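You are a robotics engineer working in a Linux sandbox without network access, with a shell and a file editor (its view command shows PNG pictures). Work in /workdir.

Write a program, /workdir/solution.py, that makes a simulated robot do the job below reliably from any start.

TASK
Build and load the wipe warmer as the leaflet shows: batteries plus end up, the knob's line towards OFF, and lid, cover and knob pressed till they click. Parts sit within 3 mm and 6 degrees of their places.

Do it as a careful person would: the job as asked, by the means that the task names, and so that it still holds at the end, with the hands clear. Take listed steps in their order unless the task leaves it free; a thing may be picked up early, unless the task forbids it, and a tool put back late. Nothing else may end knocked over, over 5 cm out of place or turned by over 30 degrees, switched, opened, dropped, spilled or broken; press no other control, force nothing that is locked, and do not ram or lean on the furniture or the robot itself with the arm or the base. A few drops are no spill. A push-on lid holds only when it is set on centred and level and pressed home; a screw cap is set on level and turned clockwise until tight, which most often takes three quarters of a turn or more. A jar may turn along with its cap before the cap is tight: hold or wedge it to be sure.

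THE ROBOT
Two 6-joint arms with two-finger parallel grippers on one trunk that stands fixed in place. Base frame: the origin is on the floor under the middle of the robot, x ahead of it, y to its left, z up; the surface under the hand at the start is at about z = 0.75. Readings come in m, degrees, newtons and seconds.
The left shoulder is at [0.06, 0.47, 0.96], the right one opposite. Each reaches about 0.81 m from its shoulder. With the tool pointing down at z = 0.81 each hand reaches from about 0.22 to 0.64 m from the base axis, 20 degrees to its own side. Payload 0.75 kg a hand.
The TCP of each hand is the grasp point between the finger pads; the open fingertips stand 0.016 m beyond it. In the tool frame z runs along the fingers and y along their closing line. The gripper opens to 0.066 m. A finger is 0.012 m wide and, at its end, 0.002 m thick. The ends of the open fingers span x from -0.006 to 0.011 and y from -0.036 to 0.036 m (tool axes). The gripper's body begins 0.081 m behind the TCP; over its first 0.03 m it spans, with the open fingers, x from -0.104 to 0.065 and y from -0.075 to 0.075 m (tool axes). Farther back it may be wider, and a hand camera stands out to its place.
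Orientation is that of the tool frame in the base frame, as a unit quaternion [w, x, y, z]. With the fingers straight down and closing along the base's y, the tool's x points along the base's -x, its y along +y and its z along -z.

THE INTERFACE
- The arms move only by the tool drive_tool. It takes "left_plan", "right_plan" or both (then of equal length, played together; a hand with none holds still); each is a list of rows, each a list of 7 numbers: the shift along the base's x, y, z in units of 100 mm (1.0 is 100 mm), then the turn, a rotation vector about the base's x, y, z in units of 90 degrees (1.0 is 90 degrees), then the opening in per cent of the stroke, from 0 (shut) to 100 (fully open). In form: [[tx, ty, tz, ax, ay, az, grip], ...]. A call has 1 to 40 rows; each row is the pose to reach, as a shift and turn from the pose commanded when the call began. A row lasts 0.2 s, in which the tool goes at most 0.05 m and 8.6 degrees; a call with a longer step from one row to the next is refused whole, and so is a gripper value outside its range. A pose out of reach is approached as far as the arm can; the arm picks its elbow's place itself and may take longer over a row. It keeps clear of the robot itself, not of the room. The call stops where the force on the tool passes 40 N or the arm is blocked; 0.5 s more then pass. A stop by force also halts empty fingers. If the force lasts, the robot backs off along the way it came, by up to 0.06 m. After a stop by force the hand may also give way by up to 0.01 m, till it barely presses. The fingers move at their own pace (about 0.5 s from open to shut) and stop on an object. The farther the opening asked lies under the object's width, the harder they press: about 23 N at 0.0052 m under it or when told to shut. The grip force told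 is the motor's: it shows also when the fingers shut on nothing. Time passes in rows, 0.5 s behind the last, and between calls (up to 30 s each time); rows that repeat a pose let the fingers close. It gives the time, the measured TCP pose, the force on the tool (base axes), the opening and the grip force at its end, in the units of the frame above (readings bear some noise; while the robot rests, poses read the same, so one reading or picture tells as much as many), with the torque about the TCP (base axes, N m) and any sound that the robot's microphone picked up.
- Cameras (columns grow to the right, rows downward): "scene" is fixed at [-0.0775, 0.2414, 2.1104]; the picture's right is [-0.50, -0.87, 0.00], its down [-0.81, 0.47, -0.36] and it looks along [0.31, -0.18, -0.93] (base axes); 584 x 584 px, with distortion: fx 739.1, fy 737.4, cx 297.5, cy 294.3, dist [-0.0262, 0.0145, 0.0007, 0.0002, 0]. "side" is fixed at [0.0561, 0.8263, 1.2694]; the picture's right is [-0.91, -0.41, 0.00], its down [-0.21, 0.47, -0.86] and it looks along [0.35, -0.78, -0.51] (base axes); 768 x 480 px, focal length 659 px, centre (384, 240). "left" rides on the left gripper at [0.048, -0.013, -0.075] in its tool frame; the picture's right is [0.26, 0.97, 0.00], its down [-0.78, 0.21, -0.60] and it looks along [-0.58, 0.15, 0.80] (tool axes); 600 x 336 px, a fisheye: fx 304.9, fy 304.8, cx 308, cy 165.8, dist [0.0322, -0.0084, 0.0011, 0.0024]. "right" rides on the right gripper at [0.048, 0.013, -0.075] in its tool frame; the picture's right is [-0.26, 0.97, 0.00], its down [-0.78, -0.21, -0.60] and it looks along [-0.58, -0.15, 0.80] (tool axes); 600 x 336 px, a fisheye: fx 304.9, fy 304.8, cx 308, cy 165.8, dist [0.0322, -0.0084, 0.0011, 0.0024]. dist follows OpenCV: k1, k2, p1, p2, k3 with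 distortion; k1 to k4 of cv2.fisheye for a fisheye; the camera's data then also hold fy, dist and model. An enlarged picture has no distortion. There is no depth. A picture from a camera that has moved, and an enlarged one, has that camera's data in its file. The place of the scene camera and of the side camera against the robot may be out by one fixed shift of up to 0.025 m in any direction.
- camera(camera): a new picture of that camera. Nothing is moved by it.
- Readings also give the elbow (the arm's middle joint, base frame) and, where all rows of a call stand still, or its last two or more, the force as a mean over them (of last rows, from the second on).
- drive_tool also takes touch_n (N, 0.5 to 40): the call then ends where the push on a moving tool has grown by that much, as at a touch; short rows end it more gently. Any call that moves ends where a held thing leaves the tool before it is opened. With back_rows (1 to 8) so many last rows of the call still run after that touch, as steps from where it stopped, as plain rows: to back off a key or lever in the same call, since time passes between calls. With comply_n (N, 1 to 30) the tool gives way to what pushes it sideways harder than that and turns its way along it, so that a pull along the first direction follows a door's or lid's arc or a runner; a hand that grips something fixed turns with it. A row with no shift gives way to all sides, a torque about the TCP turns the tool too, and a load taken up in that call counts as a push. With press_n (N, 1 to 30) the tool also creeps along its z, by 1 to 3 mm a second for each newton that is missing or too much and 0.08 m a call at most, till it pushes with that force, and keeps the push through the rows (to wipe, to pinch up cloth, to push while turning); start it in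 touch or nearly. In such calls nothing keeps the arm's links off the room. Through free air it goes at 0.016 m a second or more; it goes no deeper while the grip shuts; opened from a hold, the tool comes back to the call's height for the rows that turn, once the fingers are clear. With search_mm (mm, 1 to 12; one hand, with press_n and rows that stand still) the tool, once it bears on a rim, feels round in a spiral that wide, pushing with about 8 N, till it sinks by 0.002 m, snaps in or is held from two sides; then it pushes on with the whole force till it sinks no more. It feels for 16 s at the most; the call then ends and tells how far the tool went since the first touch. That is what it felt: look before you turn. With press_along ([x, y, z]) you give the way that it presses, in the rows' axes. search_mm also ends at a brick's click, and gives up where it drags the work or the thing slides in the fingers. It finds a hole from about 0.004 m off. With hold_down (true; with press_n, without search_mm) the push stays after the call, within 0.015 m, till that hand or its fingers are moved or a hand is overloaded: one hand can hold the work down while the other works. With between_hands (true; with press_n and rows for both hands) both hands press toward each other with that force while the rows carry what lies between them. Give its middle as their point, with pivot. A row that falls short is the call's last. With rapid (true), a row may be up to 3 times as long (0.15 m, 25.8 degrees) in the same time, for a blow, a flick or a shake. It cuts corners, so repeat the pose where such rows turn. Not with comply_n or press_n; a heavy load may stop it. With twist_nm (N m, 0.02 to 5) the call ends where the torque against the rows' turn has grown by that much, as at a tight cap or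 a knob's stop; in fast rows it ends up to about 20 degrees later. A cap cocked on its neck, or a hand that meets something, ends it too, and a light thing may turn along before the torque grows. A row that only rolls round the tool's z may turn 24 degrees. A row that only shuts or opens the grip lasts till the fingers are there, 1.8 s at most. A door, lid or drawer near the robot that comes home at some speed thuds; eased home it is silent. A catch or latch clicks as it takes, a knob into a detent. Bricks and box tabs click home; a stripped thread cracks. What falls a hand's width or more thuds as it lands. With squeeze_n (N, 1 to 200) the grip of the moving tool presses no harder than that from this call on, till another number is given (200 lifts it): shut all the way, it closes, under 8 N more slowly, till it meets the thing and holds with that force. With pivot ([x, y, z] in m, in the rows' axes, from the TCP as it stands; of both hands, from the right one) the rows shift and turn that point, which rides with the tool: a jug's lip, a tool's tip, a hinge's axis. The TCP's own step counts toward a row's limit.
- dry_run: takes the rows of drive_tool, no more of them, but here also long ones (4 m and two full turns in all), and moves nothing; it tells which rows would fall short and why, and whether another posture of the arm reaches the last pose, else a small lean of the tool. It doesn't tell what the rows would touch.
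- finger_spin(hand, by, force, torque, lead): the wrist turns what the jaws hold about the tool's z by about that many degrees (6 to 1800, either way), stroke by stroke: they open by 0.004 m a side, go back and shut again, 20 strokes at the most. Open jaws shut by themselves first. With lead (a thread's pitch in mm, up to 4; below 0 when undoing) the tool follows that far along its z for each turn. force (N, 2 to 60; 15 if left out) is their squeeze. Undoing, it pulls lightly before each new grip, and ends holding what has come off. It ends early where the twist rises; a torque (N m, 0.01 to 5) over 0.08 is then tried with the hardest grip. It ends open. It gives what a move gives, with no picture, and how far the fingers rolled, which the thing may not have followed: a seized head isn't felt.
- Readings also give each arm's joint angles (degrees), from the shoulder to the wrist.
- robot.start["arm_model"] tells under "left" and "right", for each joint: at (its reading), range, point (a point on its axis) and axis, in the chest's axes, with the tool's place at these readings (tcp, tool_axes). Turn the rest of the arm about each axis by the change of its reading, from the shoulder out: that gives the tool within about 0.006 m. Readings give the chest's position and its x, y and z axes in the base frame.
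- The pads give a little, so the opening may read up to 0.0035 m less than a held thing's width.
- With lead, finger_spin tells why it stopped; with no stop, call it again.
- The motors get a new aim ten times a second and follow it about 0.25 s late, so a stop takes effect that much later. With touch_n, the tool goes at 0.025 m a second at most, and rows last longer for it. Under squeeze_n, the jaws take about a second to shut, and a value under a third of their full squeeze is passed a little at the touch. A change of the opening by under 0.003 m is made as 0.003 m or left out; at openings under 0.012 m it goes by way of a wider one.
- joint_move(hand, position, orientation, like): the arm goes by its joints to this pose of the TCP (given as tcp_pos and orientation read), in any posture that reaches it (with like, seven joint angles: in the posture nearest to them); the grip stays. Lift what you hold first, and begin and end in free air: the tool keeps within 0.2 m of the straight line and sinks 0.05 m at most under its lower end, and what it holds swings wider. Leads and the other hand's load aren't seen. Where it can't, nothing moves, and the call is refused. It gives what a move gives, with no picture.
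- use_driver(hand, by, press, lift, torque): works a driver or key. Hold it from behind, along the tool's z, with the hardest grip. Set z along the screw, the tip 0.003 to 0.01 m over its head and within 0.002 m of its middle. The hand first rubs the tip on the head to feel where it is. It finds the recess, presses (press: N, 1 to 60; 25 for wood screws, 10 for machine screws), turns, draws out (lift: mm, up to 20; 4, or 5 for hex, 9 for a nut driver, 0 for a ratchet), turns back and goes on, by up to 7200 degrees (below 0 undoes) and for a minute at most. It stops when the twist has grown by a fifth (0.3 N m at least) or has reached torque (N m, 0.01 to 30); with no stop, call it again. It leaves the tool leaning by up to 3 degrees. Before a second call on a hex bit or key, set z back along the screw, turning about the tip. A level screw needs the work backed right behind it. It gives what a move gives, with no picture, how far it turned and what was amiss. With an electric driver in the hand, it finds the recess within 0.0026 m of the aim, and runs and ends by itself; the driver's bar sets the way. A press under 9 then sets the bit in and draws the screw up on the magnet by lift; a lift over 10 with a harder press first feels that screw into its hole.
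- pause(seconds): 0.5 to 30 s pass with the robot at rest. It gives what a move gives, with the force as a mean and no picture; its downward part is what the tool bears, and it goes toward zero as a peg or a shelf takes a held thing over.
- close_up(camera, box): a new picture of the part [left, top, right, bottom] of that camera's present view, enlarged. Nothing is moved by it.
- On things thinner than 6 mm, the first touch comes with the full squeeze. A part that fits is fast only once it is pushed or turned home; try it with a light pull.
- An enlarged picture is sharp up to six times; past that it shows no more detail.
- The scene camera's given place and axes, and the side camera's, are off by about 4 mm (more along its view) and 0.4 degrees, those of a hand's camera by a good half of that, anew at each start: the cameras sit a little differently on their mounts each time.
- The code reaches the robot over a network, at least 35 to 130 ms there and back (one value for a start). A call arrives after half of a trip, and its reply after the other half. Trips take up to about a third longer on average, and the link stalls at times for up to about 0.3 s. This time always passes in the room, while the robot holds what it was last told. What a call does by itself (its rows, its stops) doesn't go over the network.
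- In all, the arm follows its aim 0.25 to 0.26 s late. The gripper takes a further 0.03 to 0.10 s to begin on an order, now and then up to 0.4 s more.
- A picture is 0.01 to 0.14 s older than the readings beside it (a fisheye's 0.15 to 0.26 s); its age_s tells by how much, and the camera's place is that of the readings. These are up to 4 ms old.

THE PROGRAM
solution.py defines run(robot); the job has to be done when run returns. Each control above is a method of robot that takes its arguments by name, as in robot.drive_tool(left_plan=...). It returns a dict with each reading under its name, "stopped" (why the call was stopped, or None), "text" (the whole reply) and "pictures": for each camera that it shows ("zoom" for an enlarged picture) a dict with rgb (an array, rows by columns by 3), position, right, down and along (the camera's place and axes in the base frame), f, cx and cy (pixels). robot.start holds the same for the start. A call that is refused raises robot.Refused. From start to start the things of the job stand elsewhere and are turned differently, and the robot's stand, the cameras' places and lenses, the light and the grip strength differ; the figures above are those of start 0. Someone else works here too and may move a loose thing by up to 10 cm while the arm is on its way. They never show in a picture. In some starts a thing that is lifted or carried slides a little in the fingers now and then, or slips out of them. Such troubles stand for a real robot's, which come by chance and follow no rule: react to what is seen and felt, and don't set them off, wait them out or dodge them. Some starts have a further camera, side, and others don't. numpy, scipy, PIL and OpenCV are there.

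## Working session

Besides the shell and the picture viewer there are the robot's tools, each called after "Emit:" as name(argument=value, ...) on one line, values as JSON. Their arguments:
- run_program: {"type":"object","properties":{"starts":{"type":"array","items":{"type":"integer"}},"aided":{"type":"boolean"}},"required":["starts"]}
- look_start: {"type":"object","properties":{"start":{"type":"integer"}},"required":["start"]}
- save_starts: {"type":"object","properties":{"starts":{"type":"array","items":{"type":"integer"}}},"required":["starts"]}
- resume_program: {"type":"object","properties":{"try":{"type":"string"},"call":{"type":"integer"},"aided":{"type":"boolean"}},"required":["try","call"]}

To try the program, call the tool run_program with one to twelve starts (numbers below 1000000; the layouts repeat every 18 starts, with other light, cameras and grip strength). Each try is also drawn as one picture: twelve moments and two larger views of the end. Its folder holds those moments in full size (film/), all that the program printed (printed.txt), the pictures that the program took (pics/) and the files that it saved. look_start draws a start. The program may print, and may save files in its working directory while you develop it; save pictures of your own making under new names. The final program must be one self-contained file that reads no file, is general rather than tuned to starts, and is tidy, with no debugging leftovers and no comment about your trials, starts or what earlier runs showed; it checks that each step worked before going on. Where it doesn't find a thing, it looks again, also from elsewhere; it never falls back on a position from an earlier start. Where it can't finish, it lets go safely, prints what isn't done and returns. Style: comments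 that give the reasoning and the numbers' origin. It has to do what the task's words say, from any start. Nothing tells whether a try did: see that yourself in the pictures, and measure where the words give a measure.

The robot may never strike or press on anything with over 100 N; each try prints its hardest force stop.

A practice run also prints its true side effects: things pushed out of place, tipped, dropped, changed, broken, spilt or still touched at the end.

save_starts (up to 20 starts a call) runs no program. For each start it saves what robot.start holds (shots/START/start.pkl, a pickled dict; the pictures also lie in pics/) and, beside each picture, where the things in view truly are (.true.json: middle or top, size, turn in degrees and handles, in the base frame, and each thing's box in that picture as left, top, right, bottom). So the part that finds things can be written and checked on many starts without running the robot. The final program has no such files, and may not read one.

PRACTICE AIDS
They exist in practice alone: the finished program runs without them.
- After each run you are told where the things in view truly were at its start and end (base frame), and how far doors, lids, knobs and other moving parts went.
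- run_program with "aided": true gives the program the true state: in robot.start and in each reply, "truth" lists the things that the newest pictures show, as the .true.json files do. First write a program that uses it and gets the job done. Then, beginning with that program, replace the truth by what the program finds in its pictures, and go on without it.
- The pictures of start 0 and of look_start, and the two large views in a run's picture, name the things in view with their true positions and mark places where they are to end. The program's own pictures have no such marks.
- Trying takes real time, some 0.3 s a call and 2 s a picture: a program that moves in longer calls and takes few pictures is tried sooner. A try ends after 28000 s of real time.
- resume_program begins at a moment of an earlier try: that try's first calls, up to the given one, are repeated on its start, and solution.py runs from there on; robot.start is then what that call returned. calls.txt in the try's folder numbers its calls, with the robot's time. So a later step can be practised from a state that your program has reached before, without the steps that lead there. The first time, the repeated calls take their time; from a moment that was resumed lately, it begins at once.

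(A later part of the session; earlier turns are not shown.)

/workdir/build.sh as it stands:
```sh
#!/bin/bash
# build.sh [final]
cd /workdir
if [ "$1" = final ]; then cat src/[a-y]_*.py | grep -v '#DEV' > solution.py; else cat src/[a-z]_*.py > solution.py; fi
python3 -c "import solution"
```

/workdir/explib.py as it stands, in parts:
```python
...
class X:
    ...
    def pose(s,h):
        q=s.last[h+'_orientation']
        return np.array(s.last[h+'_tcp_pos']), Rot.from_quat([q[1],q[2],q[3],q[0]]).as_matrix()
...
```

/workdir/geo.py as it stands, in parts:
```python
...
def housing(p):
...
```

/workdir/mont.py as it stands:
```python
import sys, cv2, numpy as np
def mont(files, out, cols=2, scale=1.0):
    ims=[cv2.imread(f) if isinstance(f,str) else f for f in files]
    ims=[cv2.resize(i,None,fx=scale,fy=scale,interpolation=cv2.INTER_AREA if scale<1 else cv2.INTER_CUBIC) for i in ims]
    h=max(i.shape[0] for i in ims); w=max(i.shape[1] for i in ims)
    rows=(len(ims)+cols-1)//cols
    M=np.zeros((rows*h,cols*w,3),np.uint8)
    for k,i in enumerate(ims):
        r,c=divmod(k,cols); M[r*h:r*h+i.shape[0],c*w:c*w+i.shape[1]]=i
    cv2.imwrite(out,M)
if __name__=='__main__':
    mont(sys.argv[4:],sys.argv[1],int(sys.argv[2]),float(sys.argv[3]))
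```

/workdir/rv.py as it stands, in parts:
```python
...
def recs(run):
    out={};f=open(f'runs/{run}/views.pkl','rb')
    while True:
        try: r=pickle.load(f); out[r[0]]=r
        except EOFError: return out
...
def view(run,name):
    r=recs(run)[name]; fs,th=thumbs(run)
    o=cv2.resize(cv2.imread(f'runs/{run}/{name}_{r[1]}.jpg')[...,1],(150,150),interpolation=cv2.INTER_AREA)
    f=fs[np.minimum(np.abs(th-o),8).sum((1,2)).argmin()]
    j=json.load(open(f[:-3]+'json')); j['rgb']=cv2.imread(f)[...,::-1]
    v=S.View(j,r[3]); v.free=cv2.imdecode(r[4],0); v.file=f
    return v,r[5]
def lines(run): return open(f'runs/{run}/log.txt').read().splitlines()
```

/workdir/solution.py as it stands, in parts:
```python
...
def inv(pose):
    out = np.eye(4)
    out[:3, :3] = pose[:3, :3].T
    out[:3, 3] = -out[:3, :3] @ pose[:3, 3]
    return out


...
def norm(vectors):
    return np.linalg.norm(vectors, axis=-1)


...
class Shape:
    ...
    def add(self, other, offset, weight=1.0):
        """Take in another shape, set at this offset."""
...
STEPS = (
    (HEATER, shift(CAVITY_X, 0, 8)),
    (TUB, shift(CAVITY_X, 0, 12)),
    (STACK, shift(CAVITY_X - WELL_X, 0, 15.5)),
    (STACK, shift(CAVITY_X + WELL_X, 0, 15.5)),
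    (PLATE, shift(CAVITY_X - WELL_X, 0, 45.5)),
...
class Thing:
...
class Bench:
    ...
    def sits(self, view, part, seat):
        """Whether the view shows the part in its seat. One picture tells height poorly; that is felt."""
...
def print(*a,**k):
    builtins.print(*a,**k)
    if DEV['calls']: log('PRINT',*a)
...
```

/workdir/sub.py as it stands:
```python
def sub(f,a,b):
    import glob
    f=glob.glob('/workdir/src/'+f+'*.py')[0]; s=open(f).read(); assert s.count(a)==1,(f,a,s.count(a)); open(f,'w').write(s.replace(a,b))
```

View /workdir/tmp/m148.png

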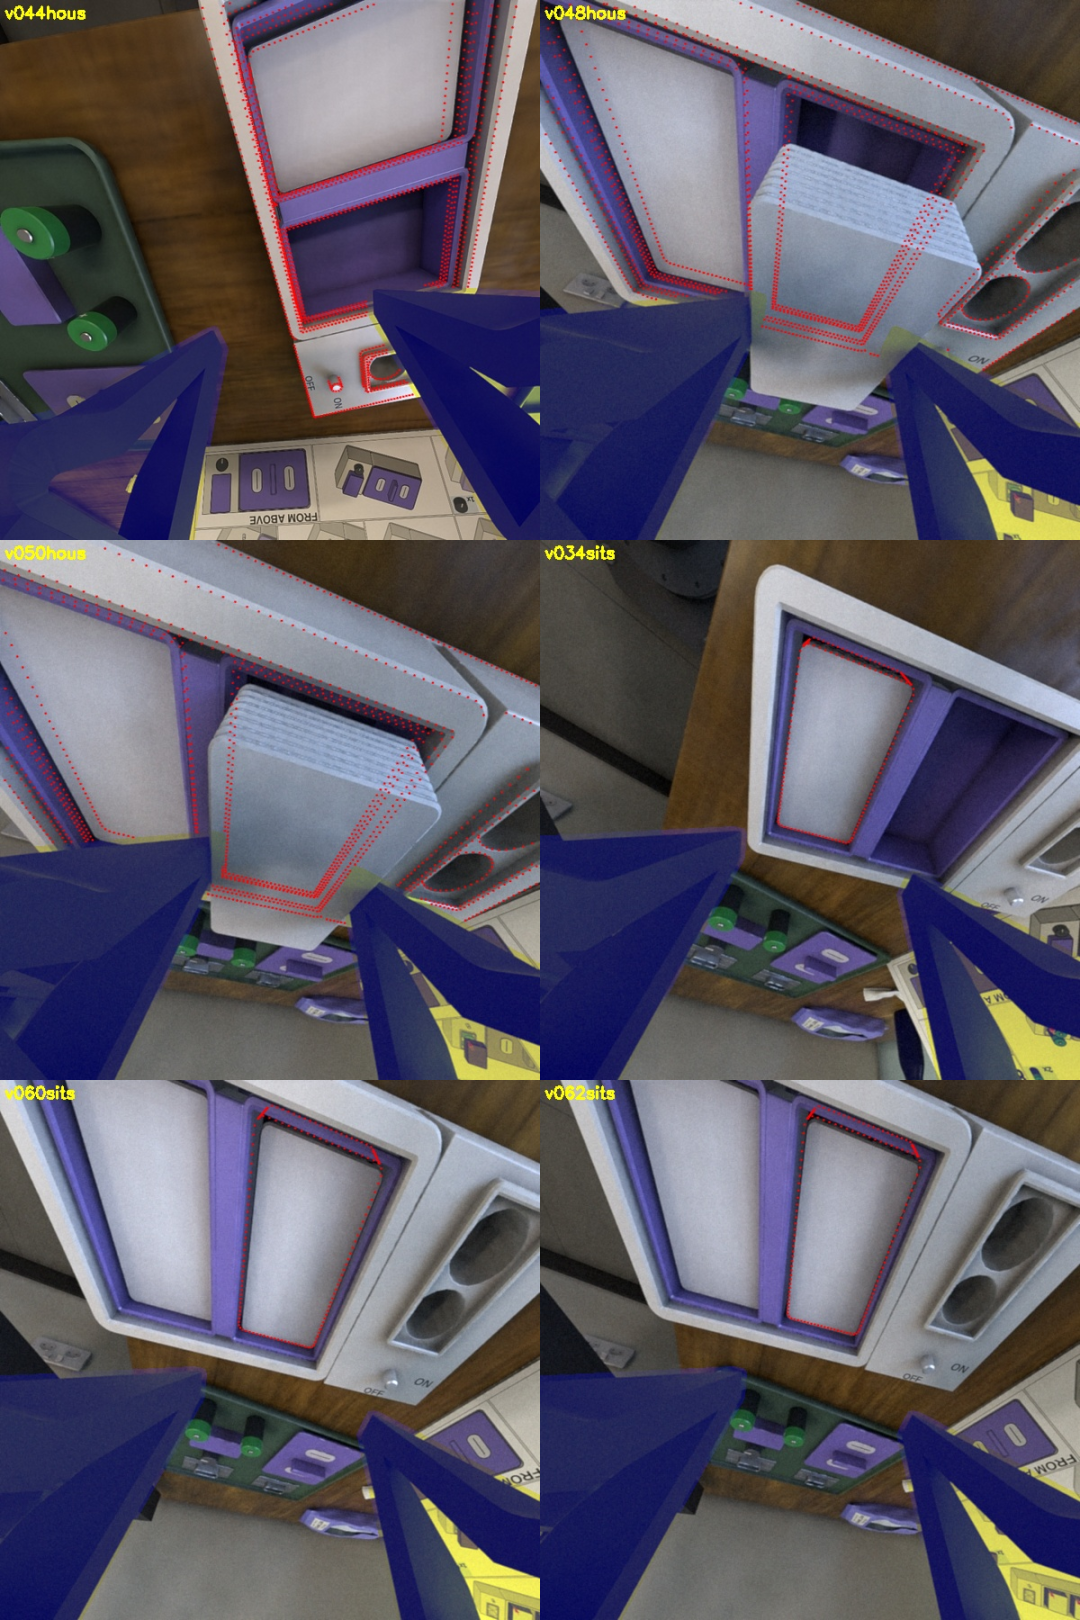

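```bash
cd /workdir && cat src/b_shape.py src/d_vision.py; cat rv.py
```

```text
# ----------------------------------------------------------------------------
# Shapes: the edges that a camera can see, and the blocks that hide them.
# ----------------------------------------------------------------------------

def outline(sx, sy, radius, step):
    """Points and outward normals round a rectangle with rounded corners."""
    points, normals = [], []
    corners = np.array([[1, 1], [-1, 1], [-1, -1], [1, -1]]) * [sx / 2 - radius, sy / 2 - radius]
    for k in range(4):
        out = np.array([np.cos(k * np.pi / 2), np.sin(k * np.pi / 2)])
        side = corners[k] - corners[k - 1]
        count = int(round(norm(side) / step))
        for i in range(count):
            points.append(corners[k - 1] + side * (i + 0.5) / count + radius * out)
            normals.append(out)
        count = int(round(radius * np.pi / 2 / step))
        for i in range(count):
            angle = (k + (i + 0.5) / count) * np.pi / 2
            normals.append(np.array([np.cos(angle), np.sin(angle)]))
            points.append(corners[k] + radius * normals[-1])
    return np.array(points), np.array(normals)


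class Shape:
    """A rigid thing, with its origin under the middle of its foot."""

    def __init__(self, size, step=2.5):
        self.size = np.array(size, float)
        self.middle = self.size * UP / 2
        self.step = step
        # An edge sample: point, tangent, normal of its side face, bevel,
        # +1 / -1 / 0 for a top edge / foot edge / mark, and weight.
        self.edges = np.zeros((0, 12))
        self.posts = []
        self.blocks = np.zeros((0, 2, 3))
        self.colour, self.spots = None, np.zeros((0, 3))
        self.pointer = None       # the shape of a line that alone tells how the thing is turned

    def paint(self, colour, z, places):
        """Spots on the top that show the thing's colour."""
        self.colour, self.spots = colour, np.array([(x, y, z) for x, y in places], float)

    def ring(self, sx, sy, radius, z, at=(0, 0), bevel=0.0, up=1, inner=False, weight=1.0, keep=None):
        """A level edge round a rounded rectangle (or a circle)."""
        points, normals = outline(sx, sy, radius, self.step)
        rows = np.zeros((len(points), 12))
        rows[:, :2] = points + at
        rows[:, 2] = z
        rows[:, 3], rows[:, 4] = -normals[:, 1], normals[:, 0]
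        rows[:, 6:8] = -normals if inner else normals
        rows[:, 9:] = bevel, up, weight
        if keep is not None:
            rows = rows[keep(rows[:, 0], rows[:, 1])]
        self.edges = np.vstack([self.edges, rows])

    def line(self, start, end, weight=1.0):
        start, end = np.array(start, float), np.array(end, float)
        count = max(1, int(round(norm(end - start) / self.step)))
        rows = np.zeros((count, 12))
        rows[:, :3] = start + np.outer((np.arange(count) + 0.5) / count, end - start)
        rows[:, 3:6] = unit(end - start)
        rows[:, 11] = weight
        self.edges = np.vstack([self.edges, rows])

    def corners(self, sx, sy, radius, z0, z1, at=(0, 0), weight=1.0):
        """Upright rounded corners; where they show as outline depends on the camera's place."""
        for quadrant in np.array(list(product((-1, 1), repeat=2))):
            foot = np.append(at + quadrant * (sx / 2 - radius, sy / 2 - radius), z0)
            self.posts.append((foot, quadrant, radius, z1 - z0, weight))

    def block(self, sx, sy, radius, z0, z1, at=(0, 0)):
        """Solid matter; rounded corners are filled with a few crossed boxes."""
        for angle in (20, 45, 70) if radius > 2 else (45,):
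            hx = sx / 2 - radius * (1 - np.cos(angle * RAD))
            hy = sy / 2 - radius * (1 - np.sin(angle * RAD))
            box = [[at[0] - hx, at[1] - hy, z0], [at[0] + hx, at[1] + hy, z1]]
            self.blocks = np.concatenate([self.blocks, [box]])

    def walls(self, sx, sy, radius, thick, z0, z1, at=(0, 0)):
        """Four walls round a hollow."""
        cut = 2 * min(radius, thick) * 0.7
        for side in (-1, 1):
            self.block(thick, sy - cut, 0, z0, z1, (at[0] + side * (sx - thick) / 2, at[1]))
            self.block(sx - cut, thick, 0, z0, z1, (at[0], at[1] + side * (sy - thick) / 2))

    def add(self, other, offset, weight=1.0):
        """Take in another shape, set at this offset."""
        edges = other.edges.copy()
        edges[:, :3] += offset
        edges[:, 11] *= weight
        self.edges = np.vstack([self.edges, edges])
        self.blocks = np.concatenate([self.blocks, other.blocks + offset])
        self.posts += [(foot + offset, *rest, share * weight) for foot, *rest, share in other.posts]

    def hides(self, points, eye, grow):
        """Which points the blocks, grown by so many mm, hide from the eye (all in own axes)."""
        ray = eye - points
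        ray[np.abs(ray) < 1e-6] = 1e-6
        low = (self.blocks[None, :, 0] - grow - points[:, None]) / ray[:, None]
        high = (self.blocks[None, :, 1] + grow - points[:, None]) / ray[:, None]
        enter, leave = np.minimum(low, high).max(2), np.maximum(low, high).min(2)
        return ((enter < leave) & (leave > 0) & (enter < 1)).any(1)

    def distance(self, points):
        """How far points (in own axes) are from the blocks and the room under them."""
        under, over = self.blocks[:, 0] - points[..., None, :], points[..., None, :] - self.blocks[:, 1]
        under[..., 2] = 0
        return norm(np.maximum(np.maximum(under, over), 0)).min(-1)

    def seen_from(self, eye):
        """Points, tangents and weights of the edges that show from there (in own axes)."""
        point, tangent, side = self.edges[:, :3], self.edges[:, 3:6], self.edges[:, 6:9]
        bevel, up, weight = self.edges[:, 9:].T
        top = np.outer(up, UP)
        sight = eye - point
        side_shows, top_shows = (side * sight).sum(1) > 0, (top * sight).sum(1) > 0
        bevel_shows = ((side + top) * sight).sum(1) > 0
        # A bevel has two edges. As an outline the outer one counts; between
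        # two faces that both show, its middle stands for both, with less weight.
        crease = side_shows & top_shows
        share = np.where(crease, 0.5, np.where(top_shows, bevel_shows, ~bevel_shows))
        exact = point - bevel[:, None] * (share[:, None] * top + (1 - share[:, None]) * side)
        parts = [(point, exact, tangent, np.where(crease & (bevel > 0.4), 0.4, 1.0) * weight)]
        for foot, quadrant, radius, height, post_weight in self.posts:
            towards = (eye - foot)[:2]
            half = np.arccos(min(1.0, radius / max(norm(towards), 1e-6)))
            for angle in np.arctan2(towards[1], towards[0]) + np.array([-half, half]):
                out = np.array([np.cos(angle), np.sin(angle), 0])
                if (out[:2] * quadrant >= 0).all():
                    post = foot + radius * out + np.outer(np.arange(self.step / 2, height, self.step), UP)
                    parts.append((post, post, np.tile(UP, (len(post), 1)), np.full(len(post), post_weight)))
        point, exact, tangent, weight = (np.concatenate(column) for column in zip(*parts))
        shows = ~self.hides(point, eye, -0.15)
        return exact[shows], tangent[shows], weight[shows]


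# ----------------------------------------------------------------------------
# Pictures, and fitting a shape's edges to them.
# ----------------------------------------------------------------------------

def camera_pose(picture):
    pose = np.eye(4)
    axes = np.array([picture["right"], picture["down"], picture["along"]], float).T
    pose[:3, :3] = Rotation.from_matrix(axes).as_matrix()
    pose[:3, 3] = np.asarray(picture["position"], float) * 1000
    return pose


class View:
    """An enlarged picture (so without distortion) and where its camera stands."""

    def __init__(self, picture, pose):
        self.rgb = np.ascontiguousarray(picture["rgb"])
        self.f = float(picture["f"])
        self.centre = np.array([picture["cx"], picture["cy"]], float) - 0.5
        self.pose = pose
        self.size = np.array(self.rgb.shape[1::-1])
        self.free = np.full(self.rgb.shape[:2], 255, np.uint8)    # 0 where the fingers are
        self.smooth = cv2.GaussianBlur(self.rgb.astype(np.float32), (0, 0), 0.9)
        self.gx = cv2.Scharr(self.smooth, cv2.CV_32F, 1, 0, scale=1 / 32)
        self.gy = cv2.Scharr(self.smooth, cv2.CV_32F, 0, 1, scale=1 / 32)
        self.grain = float(np.median(norm(self.gx[::4, ::4])))

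    def project(self, points):
        """Pixels and depths of points given in the base frame."""
        local = apply(inv(self.pose), points)
        depth = np.maximum(local[..., 2], 1e-3)
        return self.centre + self.f * local[..., :2] / depth[..., None], depth

    def shows(self, pixels, margin=3):
        inside = ((pixels > margin) & (pixels < self.size - 1 - margin)).all(-1)
        spot = np.where(inside[..., None], pixels, 0).round().astype(int)
        return inside & (self.free[spot[..., 1], spot[..., 0]] > 0)

    def hidden(self, points, others, grow=1.2):
        """Which points lie behind the other things, given as (shape, pose)."""
        gone = np.zeros(len(points), bool)
        for shape, pose in others:
            back = inv(pose)
            gone |= shape.hides(apply(back, points), apply(back, self.pose[:3, 3]), grow)
        return gone


def sample(image, pixels):
    """Bilinear values of an image at an array of pixels."""
    grid = pixels.reshape(len(pixels), -1, 2).astype(np.float32)
    values = cv2.remap(image, grid, None, cv2.INTER_LINEAR, borderMode=cv2.BORDER_CONSTANT)
    return values.reshape(pixels.shape[:-1] + image.shape[2:])


class Edges:
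    """The edge samples of a shape that a view should show at some pose."""

    def __init__(self, view, shape, pose, others=()):
        own, tangent, weight = shape.seen_from(apply(inv(pose), view.pose[:3, 3]))
        points = apply(pose, own)
        pixel, depth = view.project(points)
        along = view.project(apply(pose, own + tangent))[0] - pixel
        keep = (depth > 15) & view.shows(pixel)
        keep[keep] = ~view.hidden(points[keep], others)
        # Samples closer than some 4 pixels see the same grain, so they share their weight.
        weight = weight * np.minimum(1, norm(along) * shape.step / 4)
        self.view, self.own, self.pixel, self.weight = view, own[keep], pixel[keep], weight[keep]
        self.along = unit(along[keep])
        self.across = self.along[:, ::-1] * (-1, 1)

    def strength(self, reach):
        """How strong a parallel edge is at each whole pixel within reach, across each sample."""
        view = self.view
        across = np.arange(-reach, reach + 1)[None, :, None, None] * self.across[:, None, None]
        along = np.array([-2.0, 0.0, 2.0])[None, None, :, None] * self.along[:, None, None]
        spots = self.pixel[:, None, None] + across + along
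        gx, gy = sample(view.gx, spots).mean(2), sample(view.gy, spots).mean(2)
        nx, ny = self.across[:, 0, None, None], self.across[:, 1, None, None]
        strength = norm(gx * nx + gy * ny) - 1.5 * norm(gy * nx - gx * ny)
        return strength * view.shows(spots[:, :, 1], 1)

    def candidates(self, reach, count=4):
        """Offsets (pixels) and merits (0 to 1) of the strongest edges near each sample."""
        strength = self.strength(reach + 1)
        before, here, after = strength[:, :-2], strength[:, 1:-1], strength[:, 2:]
        floor = 0.4 + 0.8 * self.view.grain
        peak = np.where((here > before) & (here >= after) & (here > floor), here - floor, 0)
        fine = 0.5 * (before - after) / np.minimum(before - 2 * here + after, -1e-6)
        best = np.argsort(-peak, axis=1)[:, :count]
        peak = np.take_along_axis(peak, best, 1)
        offset = best - reach + np.clip(np.take_along_axis(fine, best, 1), -0.5, 0.5)
        merit = peak / (peak + floor) * np.sqrt(peak / np.maximum(peak[:, :1], 1e-6))
        return offset, merit

    def pull(self, pose, offset, merit, width):
        """Normal equations for a step of the pose towards these candidates, and the weight that found one."""
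        view, points = self.view, apply(pose, self.own)
        pixel, depth = view.project(points)
        miss = offset - ((pixel - self.pixel) * self.across).sum(1)[:, None]
        pull = merit * np.exp(-0.5 * (miss / width) ** 2)
        total = pull.sum(1)
        miss = (pull * miss).sum(1) / np.maximum(total, 1e-9)
        weight = self.weight * total / (total + 0.25) / (1.5 * width) ** 2
        lean = ((pixel - view.centre) * self.across).sum(1)
        slope = np.column_stack([self.across * view.f, -lean]) / depth[:, None] @ view.pose[:3, :3].T
        jacobian = np.hstack([slope, np.cross(points - pose[:3, 3], slope) * RAD])
        return (jacobian.T @ (weight[:, None] * jacobian), jacobian.T @ (weight * miss),
                float(self.weight @ np.minimum(1, total / 0.4)))


class Fit:
    """A pose, the share of its edges that were found, and its information matrix."""

    def __init__(self, pose, score=0.0, support=0.0, information=None):
        self.pose, self.score, self.support = pose, score, support
        self.information = np.zeros((6, 6)) if information is None else information

    @property
    def merit(self):
        return self.support * self.score


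def fit_edges(views, shape, guess, errors, others=(), reaches=(10, 5, 3), start=None):
    """Pull a shape's edges onto those in the pictures.

    errors tells how far the pose may lie from the guess (see spread). Each
    sample is drawn to the nearby edges by a bell curve that narrows from
    round to round, so stray edges lose their pull.
    """
    prior = np.linalg.inv(errors @ errors.T)
    pose = guess if start is None else start
    for reach in reaches:
        seen = [edges for edges in (Edges(view, shape, pose, others) for view in views) if len(edges.own) >= 8]
        if not seen:
            return Fit(pose)
        candidates = [edges.candidates(reach) for edges in seen]
        for width in np.geomspace(0.6 * reach, max(0.9, 0.25 * reach), 5):
            pulls = [edges.pull(pose, *near, width) for edges, near in zip(seen, candidates)]
            information, wanted, support = map(sum, zip(*pulls))
            pose = moved(pose, np.linalg.solve(information + prior, wanted + prior @ between(pose, guess)))
    return Fit(pose, support / sum(edges.weight.sum() for edges in seen), support, information)


def best_fit(views, shape, guess, errors, others=(), tries=8, reaches=(20, 10, 5, 3)):
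    """The best of several fits from starts scattered round the guess; a clear one ends the search."""
    scatter = np.random.default_rng(0).normal(size=(tries, 6))
    best, best_merit = Fit(guess), -np.inf
    for k in range(tries):
        start = moved(guess, errors @ scatter[k] * (k > 0))
        if k % 4 == 3:
            start = moved(best.pose, errors @ scatter[k] / 3)
        fit = fit_edges(views, shape, guess, errors, others, reaches, start)
        strain = norm(np.linalg.solve(errors, between(guess, fit.pose)))
        merit = fit.merit - 0.3 * strain ** 2
        if merit > best_merit:
            best, best_merit = fit, merit
        if best.score > 0.88:
            break
    return best


def by_pointer(view, shape, pose):
    """The pose, turned to the direction of the shape's pointer. The line's place is left free, for
    an error of 0.3 mm in the middle of a knob would make 2 degrees of it."""
    if shape.pointer is None:
        return pose
    errors = spread((2, 0.05, 0.05, 0.02, 0.02, 40), pose @ shift(*shape.pointer.edges[:, :3].mean(0)), pose)
    line = fit_edges([view], shape.pointer, pose, errors, reaches=(4, 3, 3))
    return pose @ turn(z=yaw_of(inv(pose) @ line.pose)) if line.score > 0.7 else pose
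"""dev: reload the views of a run"""
import pickle,glob,json,cv2,numpy as np,functools
import solution as S
@functools.lru_cache(None)
def recs(run):
    out={};f=open(f'runs/{run}/views.pkl','rb')
    while True:
        try: r=pickle.load(f); out[r[0]]=r
        except EOFError: return out
@functools.lru_cache(None)
def thumbs(run):
    fs=sorted(glob.glob(f'runs/{run}/pics/*_zoom.png'))
    return fs,np.array([cv2.resize(cv2.imread(f)[...,1],(150,150),interpolation=cv2.INTER_AREA) for f in fs]).astype(int)
def view(run,name):
    r=recs(run)[name]; fs,th=thumbs(run)
    o=cv2.resize(cv2.imread(f'runs/{run}/{name}_{r[1]}.jpg')[...,1],(150,150),interpolation=cv2.INTER_AREA)
    f=fs[np.minimum(np.abs(th-o),8).sum((1,2)).argmin()]
    j=json.load(open(f[:-3]+'json')); j['rgb']=cv2.imread(f)[...,::-1]
    v=S.View(j,r[3]); v.free=cv2.imdecode(r[4],0); v.file=f
    return v,r[5]
def lines(run): return open(f'runs/{run}/log.txt').read().splitlines()
```

```bash
cd /workdir && grep -h ' hous ' runs/02[2-5]*/log.txt | awk '{print int($5*20)/20}' | sort | uniq -c; grep ' sits ' runs/02[2-5]*/log.txt | awk '$5<0.72' | cut -c1-130; grep ' hous ' runs/02[2-5]*/log.txt | awk '$5<0.77' | cut -c1-130
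```

```text
      1 0.25
      2 0.35
      5 0.4
      1 0.6
      1 0.65
      5 0.7
     33 0.75
    247 0.8
    661 0.85
    517 0.9
    179 0.95
      5 1
runs/022_start120/log.txt:c327 741s v111 sits 0.67 49.76 [ 1.5 0.7 -2.3 -0.2 0.6 0. ]
runs/022_start120/log.txt:c354 786s v119 sits 0.22 51.80 [ 1.7 1. -1.9 -0.1 0.2 -0. ]
runs/022_start123/log.txt:c241 476s v084 sits 0.70 55.77 [ 1.8 0.2 -3. -0.1 0.4 0. ]
runs/022_start124/log.txt:c251 514s v084 sits 0.04 54.34 [ 1.4 1.7 -2.5 -0.3 0.7 0.1]
runs/023_start133/log.txt:c269 528s v096 sits 0.64 54.76 [ 0.7 1.3 -2.2 -0.4 0.3 0. ]
runs/025_start141/log.txt:c242 472s v084 sits 0.40 54.85 [ 1.9 1.3 -2.5 -0.1 0.4 0. ]
runs/025_start142/log.txt:c247 476s v084 sits 0.34 54.34 [ 1.6 1.4 -2.6 -0.2 0.4 0. ]
runs/025_start148/log.txt:c106 227s v034 sits 0.60 33.13 [ 1.8 -1.5 -1. 0.2 0.2 0.3]
runs/025_start148/log.txt:c196 475s v060 sits 0.00 0.00 [-0. -0.3 1.3 -0.2 -0.1 0.1]
runs/025_start148/log.txt:c199 478s v062 sits 0.59 22.35 [ 1.8 -0.6 -0.1 -0.1 0.1 0.9]
runs/022_start117/log.txt:c286 778s v099 hous 0.76 253.99 [ 0.2 -0.1 -0.3 -0.1 -0.1 -0.1]
runs/022_start118/log.txt:c256 630s v091 hous 0.69 84.28 [ 0.9 -0.1 0.1 0.1 0.2 0.5]
runs/022_start118/log.txt:c309 826s v109 hous 0.72 86.43 [ 0.7 0.1 -0.2 0.1 0. 0.6]
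runs/022_start119/log.txt:c51 167s v020 hous 0.29 63.16 [-1.1 -1. -0.7 -0. 0.2 7.2]
runs/022_start120/log.txt:c270 646s v097 hous 0.75 106.12 [ 0.1 -0.2 0.6 0.1 0.1 -0.1]
runs/023_start127/log.txt:c217 426s v082 hous 0.74 56.97 [0.7 0.9 0.3 0.3 0.1 0.5]
runs/023_start128/log.txt:c195 424s v066 hous 0.40 146.23 [-1.2 0.7 2.6 1.1 -0.4 2.1]
runs/023_start128/log.txt:c213 442s v076 hous 0.39 143.30 [0.3 0.3 1.9 0.2 0.3 2.5]
runs/023_start128/log.txt:c221 450s v080 hous 0.41 153.20 [-1.6 -1.2 -2.1 -0.1 -0.5 1.2]
runs/023_start128/log.txt:c235 463s v087 hous 0.42 152.02 [ 1.4 -0.5 -0.9 0. 0.2 2.5]
runs/023_start128/log.txt:c237 466s v089 hous 0.40 154.46 [ 1.7 -0.1 -0.5 0.1 0.5 1.6]
runs/023_start128/log.txt:c239 469s v091 hous 0.40 153.80 [ 1.8 0.2 -0.2 -0.1 0.6 1.3]
runs/023_start128/log.txt:c393 753s v148 hous 0.61 152.00 [-0.1 0.4 -0.1 -0.4 0.1 0.5]
runs/023_start133/log.txt:c161 340s v059 hous 0.75 274.25 [ 0.2 0.4 -0. -0.1 -0. -4.9]
runs/025_start137/log.txt:c341 660s v116 hous 0.76 166.48 [-0.3 -0.7 -0.3 -0. -0.1 0.1]
runs/025_start145/log.txt:c234 440s v083 hous 0.72 52.03 [0.7 0.6 0.2 0.2 0. 0.4]
runs/025_start146/log.txt:c173 345s v061 hous 0.38 153.91 [ 0.2 -0. 1.5 0.5 0.6 1.4]
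runs/025_start148/log.txt:c132 278s v044 hous 0.75 477.64 [-2.6 4.5 -2.1 -1.1 -0.8 0. ]
runs/025_start148/log.txt:c142 314s v048 hous 0.73 325.31 [ 0.2 3.5 -4.7 0.1 -2.1 0.3]
runs/025_start149/log.txt:c100 196s v039 hous 0.72 191.52 [-0.2 1. -0.1 -0.3 -0.3 -0.1]
```

```bash
cd /workdir && cat src/e_search.py; python3 mont.py tmp/m_b.png 3 0.6 runs/022_start120/v119* runs/022_start124/v084* runs/025_start141/v084* runs/022_start120/v121* runs/022_start124/v086* runs/025_start141/v086*; grep -h -A2 -E 'v119 sits' runs/022_start120/log.txt;  grep -h -A2 -E 'v084 sits' runs/022_start124/log.txt runs/025_start14[12]/log.txt
```

```text
# ----------------------------------------------------------------------------
# Searching a picture for things whose places are not known.
# ----------------------------------------------------------------------------

# Middle and half width of each colour in ln(red / green), ln(blue / green) and
# brightness. They are about twice as wide as the light makes them vary.
COLOURS = {"white": ((0.0, 0.04, 220), (0.14, 0.2, 90)),
           "metal": ((-0.03, 0.08, 175), (0.11, 0.18, 100)),
           "purple": ((0.1, 0.6, 140), (0.2, 0.24, 120)),
           "green": ((-0.75, -0.45, 130), (0.35, 0.25, 100)),
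           "dark": ((-0.02, 0.11, 75), (0.09, 0.12, 45)),
           "tray": ((-0.24, -0.02, 75), (0.13, 0.22, 70))}


def likeness(rgb, colour):
    """1 for pixels that have the colour, falling to 0 at twice its width."""
    red, green, blue = np.moveaxis(np.log(rgb + 8), -1, 0)
    features = red - green, blue - green, rgb.max(-1)
    away = [np.abs(feature - middle) / half for feature, middle, half in zip(features, *COLOURS[colour])]
    return np.clip(2 - np.max(away, axis=0), 0, 1)


def edge_maps(view, pixels):
    """For eight directions across an edge, whether there is one within so many pixels."""
    floor, maps = 0.8 + view.grain, []
    for angle in np.arange(8) * np.pi / 8:
        nx, ny = np.float32(np.cos(angle)), np.float32(np.sin(angle))
        strength = norm(view.gx * nx + view.gy * ny) - 1.5 * norm(view.gy * nx - view.gx * ny)
        strength = np.maximum(strength - floor, 0)
        maps.append(widen(strength / (strength + 2 * floor), pixels))
    return maps


def widen(image, pixels):
    size = 2 * int(pixels / 2 + 0.5) + 1
    return cv2.GaussianBlur(cv2.dilate(image, np.ones((size, size), np.uint8)), (0, 0), max(0.5, pixels / 2))


def scan(view, shape, places, turns, step):
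    """Rough merits of the shape at each turn and place; edges are tried only where the colour suits."""
    middle = places.mean(0)
    pixels = step * view.f / view.project(middle)[1]
    colours, edges = widen(likeness(view.smooth, shape.colour), pixels / 2), edge_maps(view, pixels / 2)
    local = apply(inv(view.pose), places).astype(np.float32)

    def read(image, chosen, offsets):
        points = local[chosen, None] + (offsets @ view.pose[:3, :3]).astype(np.float32)
        return sample(image, np.float32(view.centre) + np.float32(view.f) * points[..., :2] / points[..., 2:])

    merits = np.zeros((len(turns), len(places)))
    for merit, pose in zip(merits, turns):
        colour = read(colours, slice(None), apply(pose, shape.spots)).mean(1)
        chosen = np.flatnonzero(colour > 0.55)
        if len(chosen) == 0:
            continue
        own, tangent, weight = shape.seen_from(apply(inv(pose), view.pose[:3, 3] - middle))
        some = np.unique(np.linspace(0, len(own) - 1, 80).astype(int))
        offsets, weight = apply(pose, own[some]), weight[some] / weight[some].sum()
        along = (view.project(middle + offsets + apply(pose, tangent[some]))[0]
                 - view.project(middle + offsets)[0])
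        direction = np.round(np.arctan2(along[:, 0], -along[:, 1]) / (np.pi / 8)).astype(int) % 8
        for k in np.unique(direction):
            merit[chosen] += read(edges[k], chosen, offsets[direction == k]) @ weight[direction == k]
        merit *= colour
    return merits


def search(view, kind, middle, half, others=(), count=4, lying=np.eye(4), sigma_z=3.0):
    """Fits for the likeliest places of a thing whose foot is as high as the middle of a window."""
    shape = kind.shape
    radius = norm(shape.size[:2]) / 2
    step = max(3.0, radius / 25)
    places = np.array([(x, y, 0) for x in np.arange(-half[0], half[0] + 1, step)
                       for y in np.arange(-half[1], half[1] + 1, step)]) + middle
    places = places[view.shows(view.project(places)[0])]
    if len(places) == 0:
        return []
    period = kind.symmetry if tilt_of(lying) < 1 else 360
    yaws = np.linspace(0, period, int(period * RAD * radius / step) + 1, endpoint=False)
    turns = [turn(z=yaw) @ lying for yaw in yaws]
    merits = scan(view, shape, places, turns, step)
    fits = []
    for _ in range(8 * count):
        k, i = np.unravel_index(merits.argmax(), merits.shape)
        if merits[k, i] < 0.15 or len(fits) == count:
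            break
        alike = np.abs(wrap(yaws - yaws[k], period)) * RAD * radius < 3 * step
        merits[np.ix_(alike | (radius < 25), norm(places - places[i]) < 3 * step)] = 0
        guess = shift(*places[i]) @ turns[k]
        if view.hidden(apply(guess, shape.spots), others).mean() < 0.5:
            errors = spread((step, step, sigma_z, 0.3, 0.3, 2 * step / radius / RAD), shift(*places[i]), guess)
            fits.append(judged([view], shape, fit_edges([view], shape, guess, errors, others, (6, 3))))
    return fits


def judged(views, shape, fit):
    """The fit, its score lowered as far as no view shows the thing's colour."""
    colour = max(likeness(sample(view.smooth, view.project(apply(fit.pose, shape.spots))[0]), shape.colour).mean()
                 for view in views)
    fit.score *= min(1.0, colour / 0.75)
    return fit


def hunt(views, kind, middle, half, others):
    """Like search, for a part that was moved or has fallen, and so may lie askew or on something.

    One view tells distance and tilt poorly. So what each shows is slid along
    its line of sight and tilted until it suits all of them.
    """
    shape, fits = kind.shape, []
    roughs = [(view, rough) for view, height, lying in product(views, (4, 24, 44, 64), (np.eye(4),) + kind.toppled)
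              for rough in search(view, kind, middle + height * UP, (half, half), others, 3, lying)]
    for view, rough in sorted(roughs, key=lambda find: -find[1].score)[:16]:
        centre = apply(rough.pose, shape.middle)
        errors = spread((3, 3, 0, 14, 14, 6), shift(*centre), rough.pose)
        errors[:3, 2] = 14 * unit(centre - view.pose[:3, 3])
        fits.append(judged(views, shape, best_fit(views, shape, rough.pose, errors, others, 24, (16, 8, 5, 3))))
    return fits
c354 786s v119 sits 0.22 51.80 [ 1.7 1. -1.9 -0.1 0.2 -0. ]
c357 790s v120 hous 0.84 357.13 [-0.7 0.2 0.7 -0.4 -0.3 -0.1]
c357 790s v121 sits 0.84 46.48 [ 1.4 0.4 -1.6 -0.1 0.1 -0. ]
c251 514s v084 sits 0.04 54.34 [ 1.4 1.7 -2.5 -0.3 0.7 0.1]
c254 518s v085 hous 0.84 333.30 [-0.1 0.2 -0.4 0.1 0.2 0.3]
c254 518s v086 sits 0.92 52.05 [ 1. 1.3 -2.5 -0.5 0.4 -0. ]
--
c242 472s v084 sits 0.40 54.85 [ 1.9 1.3 -2.5 -0.1 0.4 0. ]
c245 475s v085 hous 0.86 375.08 [-0.1 -0.1 0.2 -0. -0.2 -0. ]
c245 475s v086 sits 0.98 49.18 [ 1.5 1.1 -2.4 -0.1 0.2 0. ]
--
c247 476s v084 sits 0.34 54.34 [ 1.6 1.4 -2.6 -0.2 0.4 0. ]
c250 479s v085 hous 0.84 349.49 [ 0. -0. -0. -0.1 0.1 0. ]
c250 479s v086 sits 0.98 50.63 [ 1. 1. -2. -0.3 0.2 -0. ]
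```

View /workdir/tmp/m_b.png

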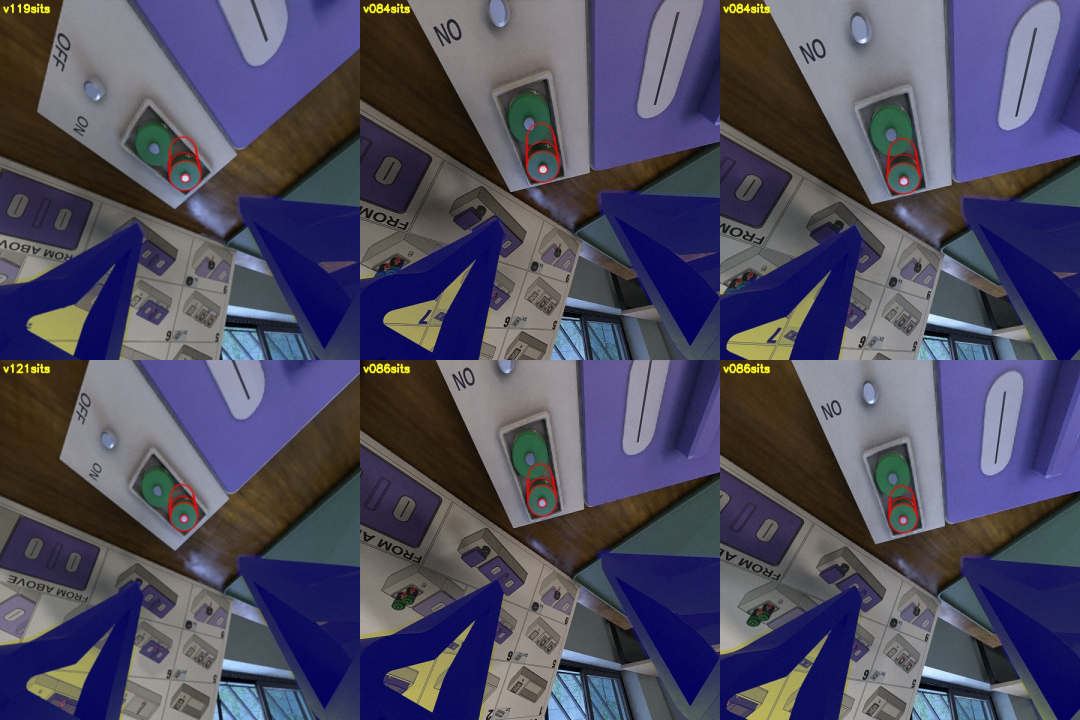

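```bash
cd /workdir && python3 - <<'E'
from sub import sub
sub('b_','''        """Which points the blocks, grown by so many mm, hide from the eye (all in own axes)."""
        ray = eye - points
        ray[np.abs(ray) < 1e-6] = 1e-6
        low = (self.blocks[None, :, 0] - grow - points[:, None]) / ray[:, None]
        high = (self.blocks[None, :, 1] + grow - points[:, None]) / ray[:, None]
''','''        """Which points the blocks, grown by so many mm, hide from the eye (all in own axes)."""
        ray = (eye - points)[:, None]
        ray[np.abs(ray) < 1e-6] = 1e-6
        under, over = self.blocks[:, 0] - points[:, None], points[:, None] - self.blocks[:, 1]
        if grow > 0:      # a block must not swallow the edges of a part that fits it closely
            grow = np.minimum(grow, np.maximum(under, over).max(2, keepdims=True) / 2)
        low, high = (under - grow) / ray, (grow - over) / ray
''')
E
cp solution.py tmp/sol_old.py; ./build.sh
cat > tmp/sits2.py <<'E'
import sys,os,re,glob; sys.path[:0]=['/workdir','/workdir/tmp']; os.chdir('/workdir')
import numpy as np, rv, solution as S, sol_old as O
for run in sorted(os.path.basename(d) for d in glob.glob('runs/02[35]_*'))[int(sys.argv[1])::2]:
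    R=rv.recs(run); n=0
    L=[l.split() for l in rv.lines(run) if ' sits ' in l]
    for w in L:
        name=w[2]; v,(p,)=rv.view(run,name); H=R['v%03d'%(int(name[1:])-1)][5][0]
        rel=(S.inv(H)@p)[:3,3]; n=int(np.argmin([S.norm(seat[:3,3]-rel) for k,seat in S.STEPS]))
        if S.STEPS[n][0] not in (S.STACK,S.PLATE,S.HEATER): continue
        o=[]
        for M in (O,S):
            b=M.Bench(None); b.housing.pose=H; b.table.pose[2,3]=H[2,3]
            for k,seat in M.STEPS[:n]: b.housing.kind.shape.add(k.shape,seat[:3,3],0.4)
            k,seat=M.STEPS[n]; got=[]
            M.dev=lambda view,tag,items,*info: got.append(info)
            ok=b.sits(v,M.Thing(k,p),seat); o.append('%d %.2f %3d %s'%(ok,got[0][0],got[0][1],got[0][2]))
        print(k.name[:6],run[4:],name,' | '.join(o),flush=True)
E
(OMP_NUM_THREADS=1 python3 tmp/sits2.py 0 > tmp/s0.txt & OMP_NUM_THREADS=1 python3 tmp/sits2.py 1 > tmp/s1.txt; wait); cat tmp/s[01].txt | grep wipe | sort -k6,6n | head -14; for k in wipe heater press; do cat tmp/s[01].txt | grep $k | awk -F'|' '{print $2}' | sort -k2,2n | head -3; done;  cat tmp/s[01].txt | grep -c '| 0'
```

```text
wipe s start148 v060 0 0.00   0 [-0.  -0.3  1.3 -0.2 -0.1  0.1] | 1 0.94  43 [ 2.2 -1.6 -0.2  0.1  0.  -0.4]
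wipe s start148 v062 1 0.59  22 [ 1.8 -0.6 -0.1 -0.1  0.1  0.9] | 0 0.97  58 [ 2.1 -2.4 -0.9  0.5  0.1 -0.3]
wipe s start148 v034 1 0.60  33 [ 1.8 -1.5 -1.   0.2  0.2  0.3] | 1 0.96  59 [ 1.7 -1.8 -1.9 -0.1  0.2  0.1]
wipe s start128 v040 1 0.89  47 [ 0.9  1.4  2.5 -0.5 -0.2  0.1] | 1 1.00  89 [ 1.8 -0.7 -4.3 -0.4  0.1 -0. ]
wipe s start127 v060 1 0.90  46 [ 1.7 -0.4 -0.4 -0.1  0.4 -1.3] | 1 1.00  72 [ 2.3 -0.7 -1.   0.   0.  -0. ]
wipe s start133 v042 1 0.97  55 [ 0.3  1.2 -1.8 -0.   0.1  0.1] | 1 0.99 106 [ 0.2  0.9 -3.3 -1.1 -0.7 -0. ]
wipe s start136 v040 1 0.97  52 [-0.7 -0.3  1.6 -0.3 -0.1 -0.2] | 1 0.99  80 [ 1.4 -1.8 -4.2 -1.3  0.1 -0.2]
wipe s start126 v058 1 0.99  58 [-0.4 -0.8 -1.2 -0.   0.  -0. ] | 1 0.80  87 [-0.4 -0.8 -1.2 -0.2  0.1 -0.1]
wipe s start127 v052 1 0.99  48 [ 2.2  0.  -0.4 -0.  -0.  -0.2] | 1 0.99  74 [ 2.1 -0.2 -1.1 -0.2  0.1 -0.1]
wipe s start129 v050 1 0.99  41 [-0.6  0.2 -1.5 -0.2  0.   0.5] | 1 0.99 105 [-0.4 -0.3 -2.7 -0.4  0.7  0.4]
wipe s start131 v085 1 0.99  35 [ 0.3 -1.7 -1.3 -0.2  0.   0.1] | 1 0.98  72 [-0.7 -1.8 -0.2 -0.1 -0.4  0. ]
wipe s start135 v034 1 0.99  55 [ 1.1 -0.1 -1.9 -0.1  0.  -0.1] | 1 1.00 105 [ 1.  -0.3 -2.8 -1.2 -0.4 -0.1]
wipe s start135 v042 1 0.99  58 [ 0.1 -0.6 -1.9 -0.3 -0.2 -0.1] | 1 1.00 106 [ 0.6 -0.1 -3.3 -1.5 -0.6 -0.1]
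wipe s start139 v048 1 0.99  56 [ 1.6  0.8 -1.1 -0.  -0.3 -0.2] | 1 0.90  99 [-0.8  0.5 -0.9 -1.3 -1.5 -0.3]
 1 0.80  87 [-0.4 -0.8 -1.2 -0.2  0.1 -0.1]
 1 0.90  99 [-0.8  0.5 -0.9 -1.3 -1.5 -0.3]
 1 0.94  43 [ 2.2 -1.6 -0.2  0.1  0.  -0.4]
 1 0.83 166 [ 0.1  0.5 -0.4  0.   0.3  0.1]
 1 0.86 175 [ 0.1  0.1 -0.4  0.2  0.5  0. ]
 1 0.88 180 [-1.5  0.2  0.3 -0.2 -1.1 -0. ]
 1 0.85 177 [ 0.9  0.9 -0.5  0.6  0.4  0. ]
 1 0.85 183 [ 0.2  0.8 -0.8 -0.4 -0.6  0.4]
 1 0.87 169 [ 0.7  0.8 -1.1  0.6 -0.4 -0.1]
1
```

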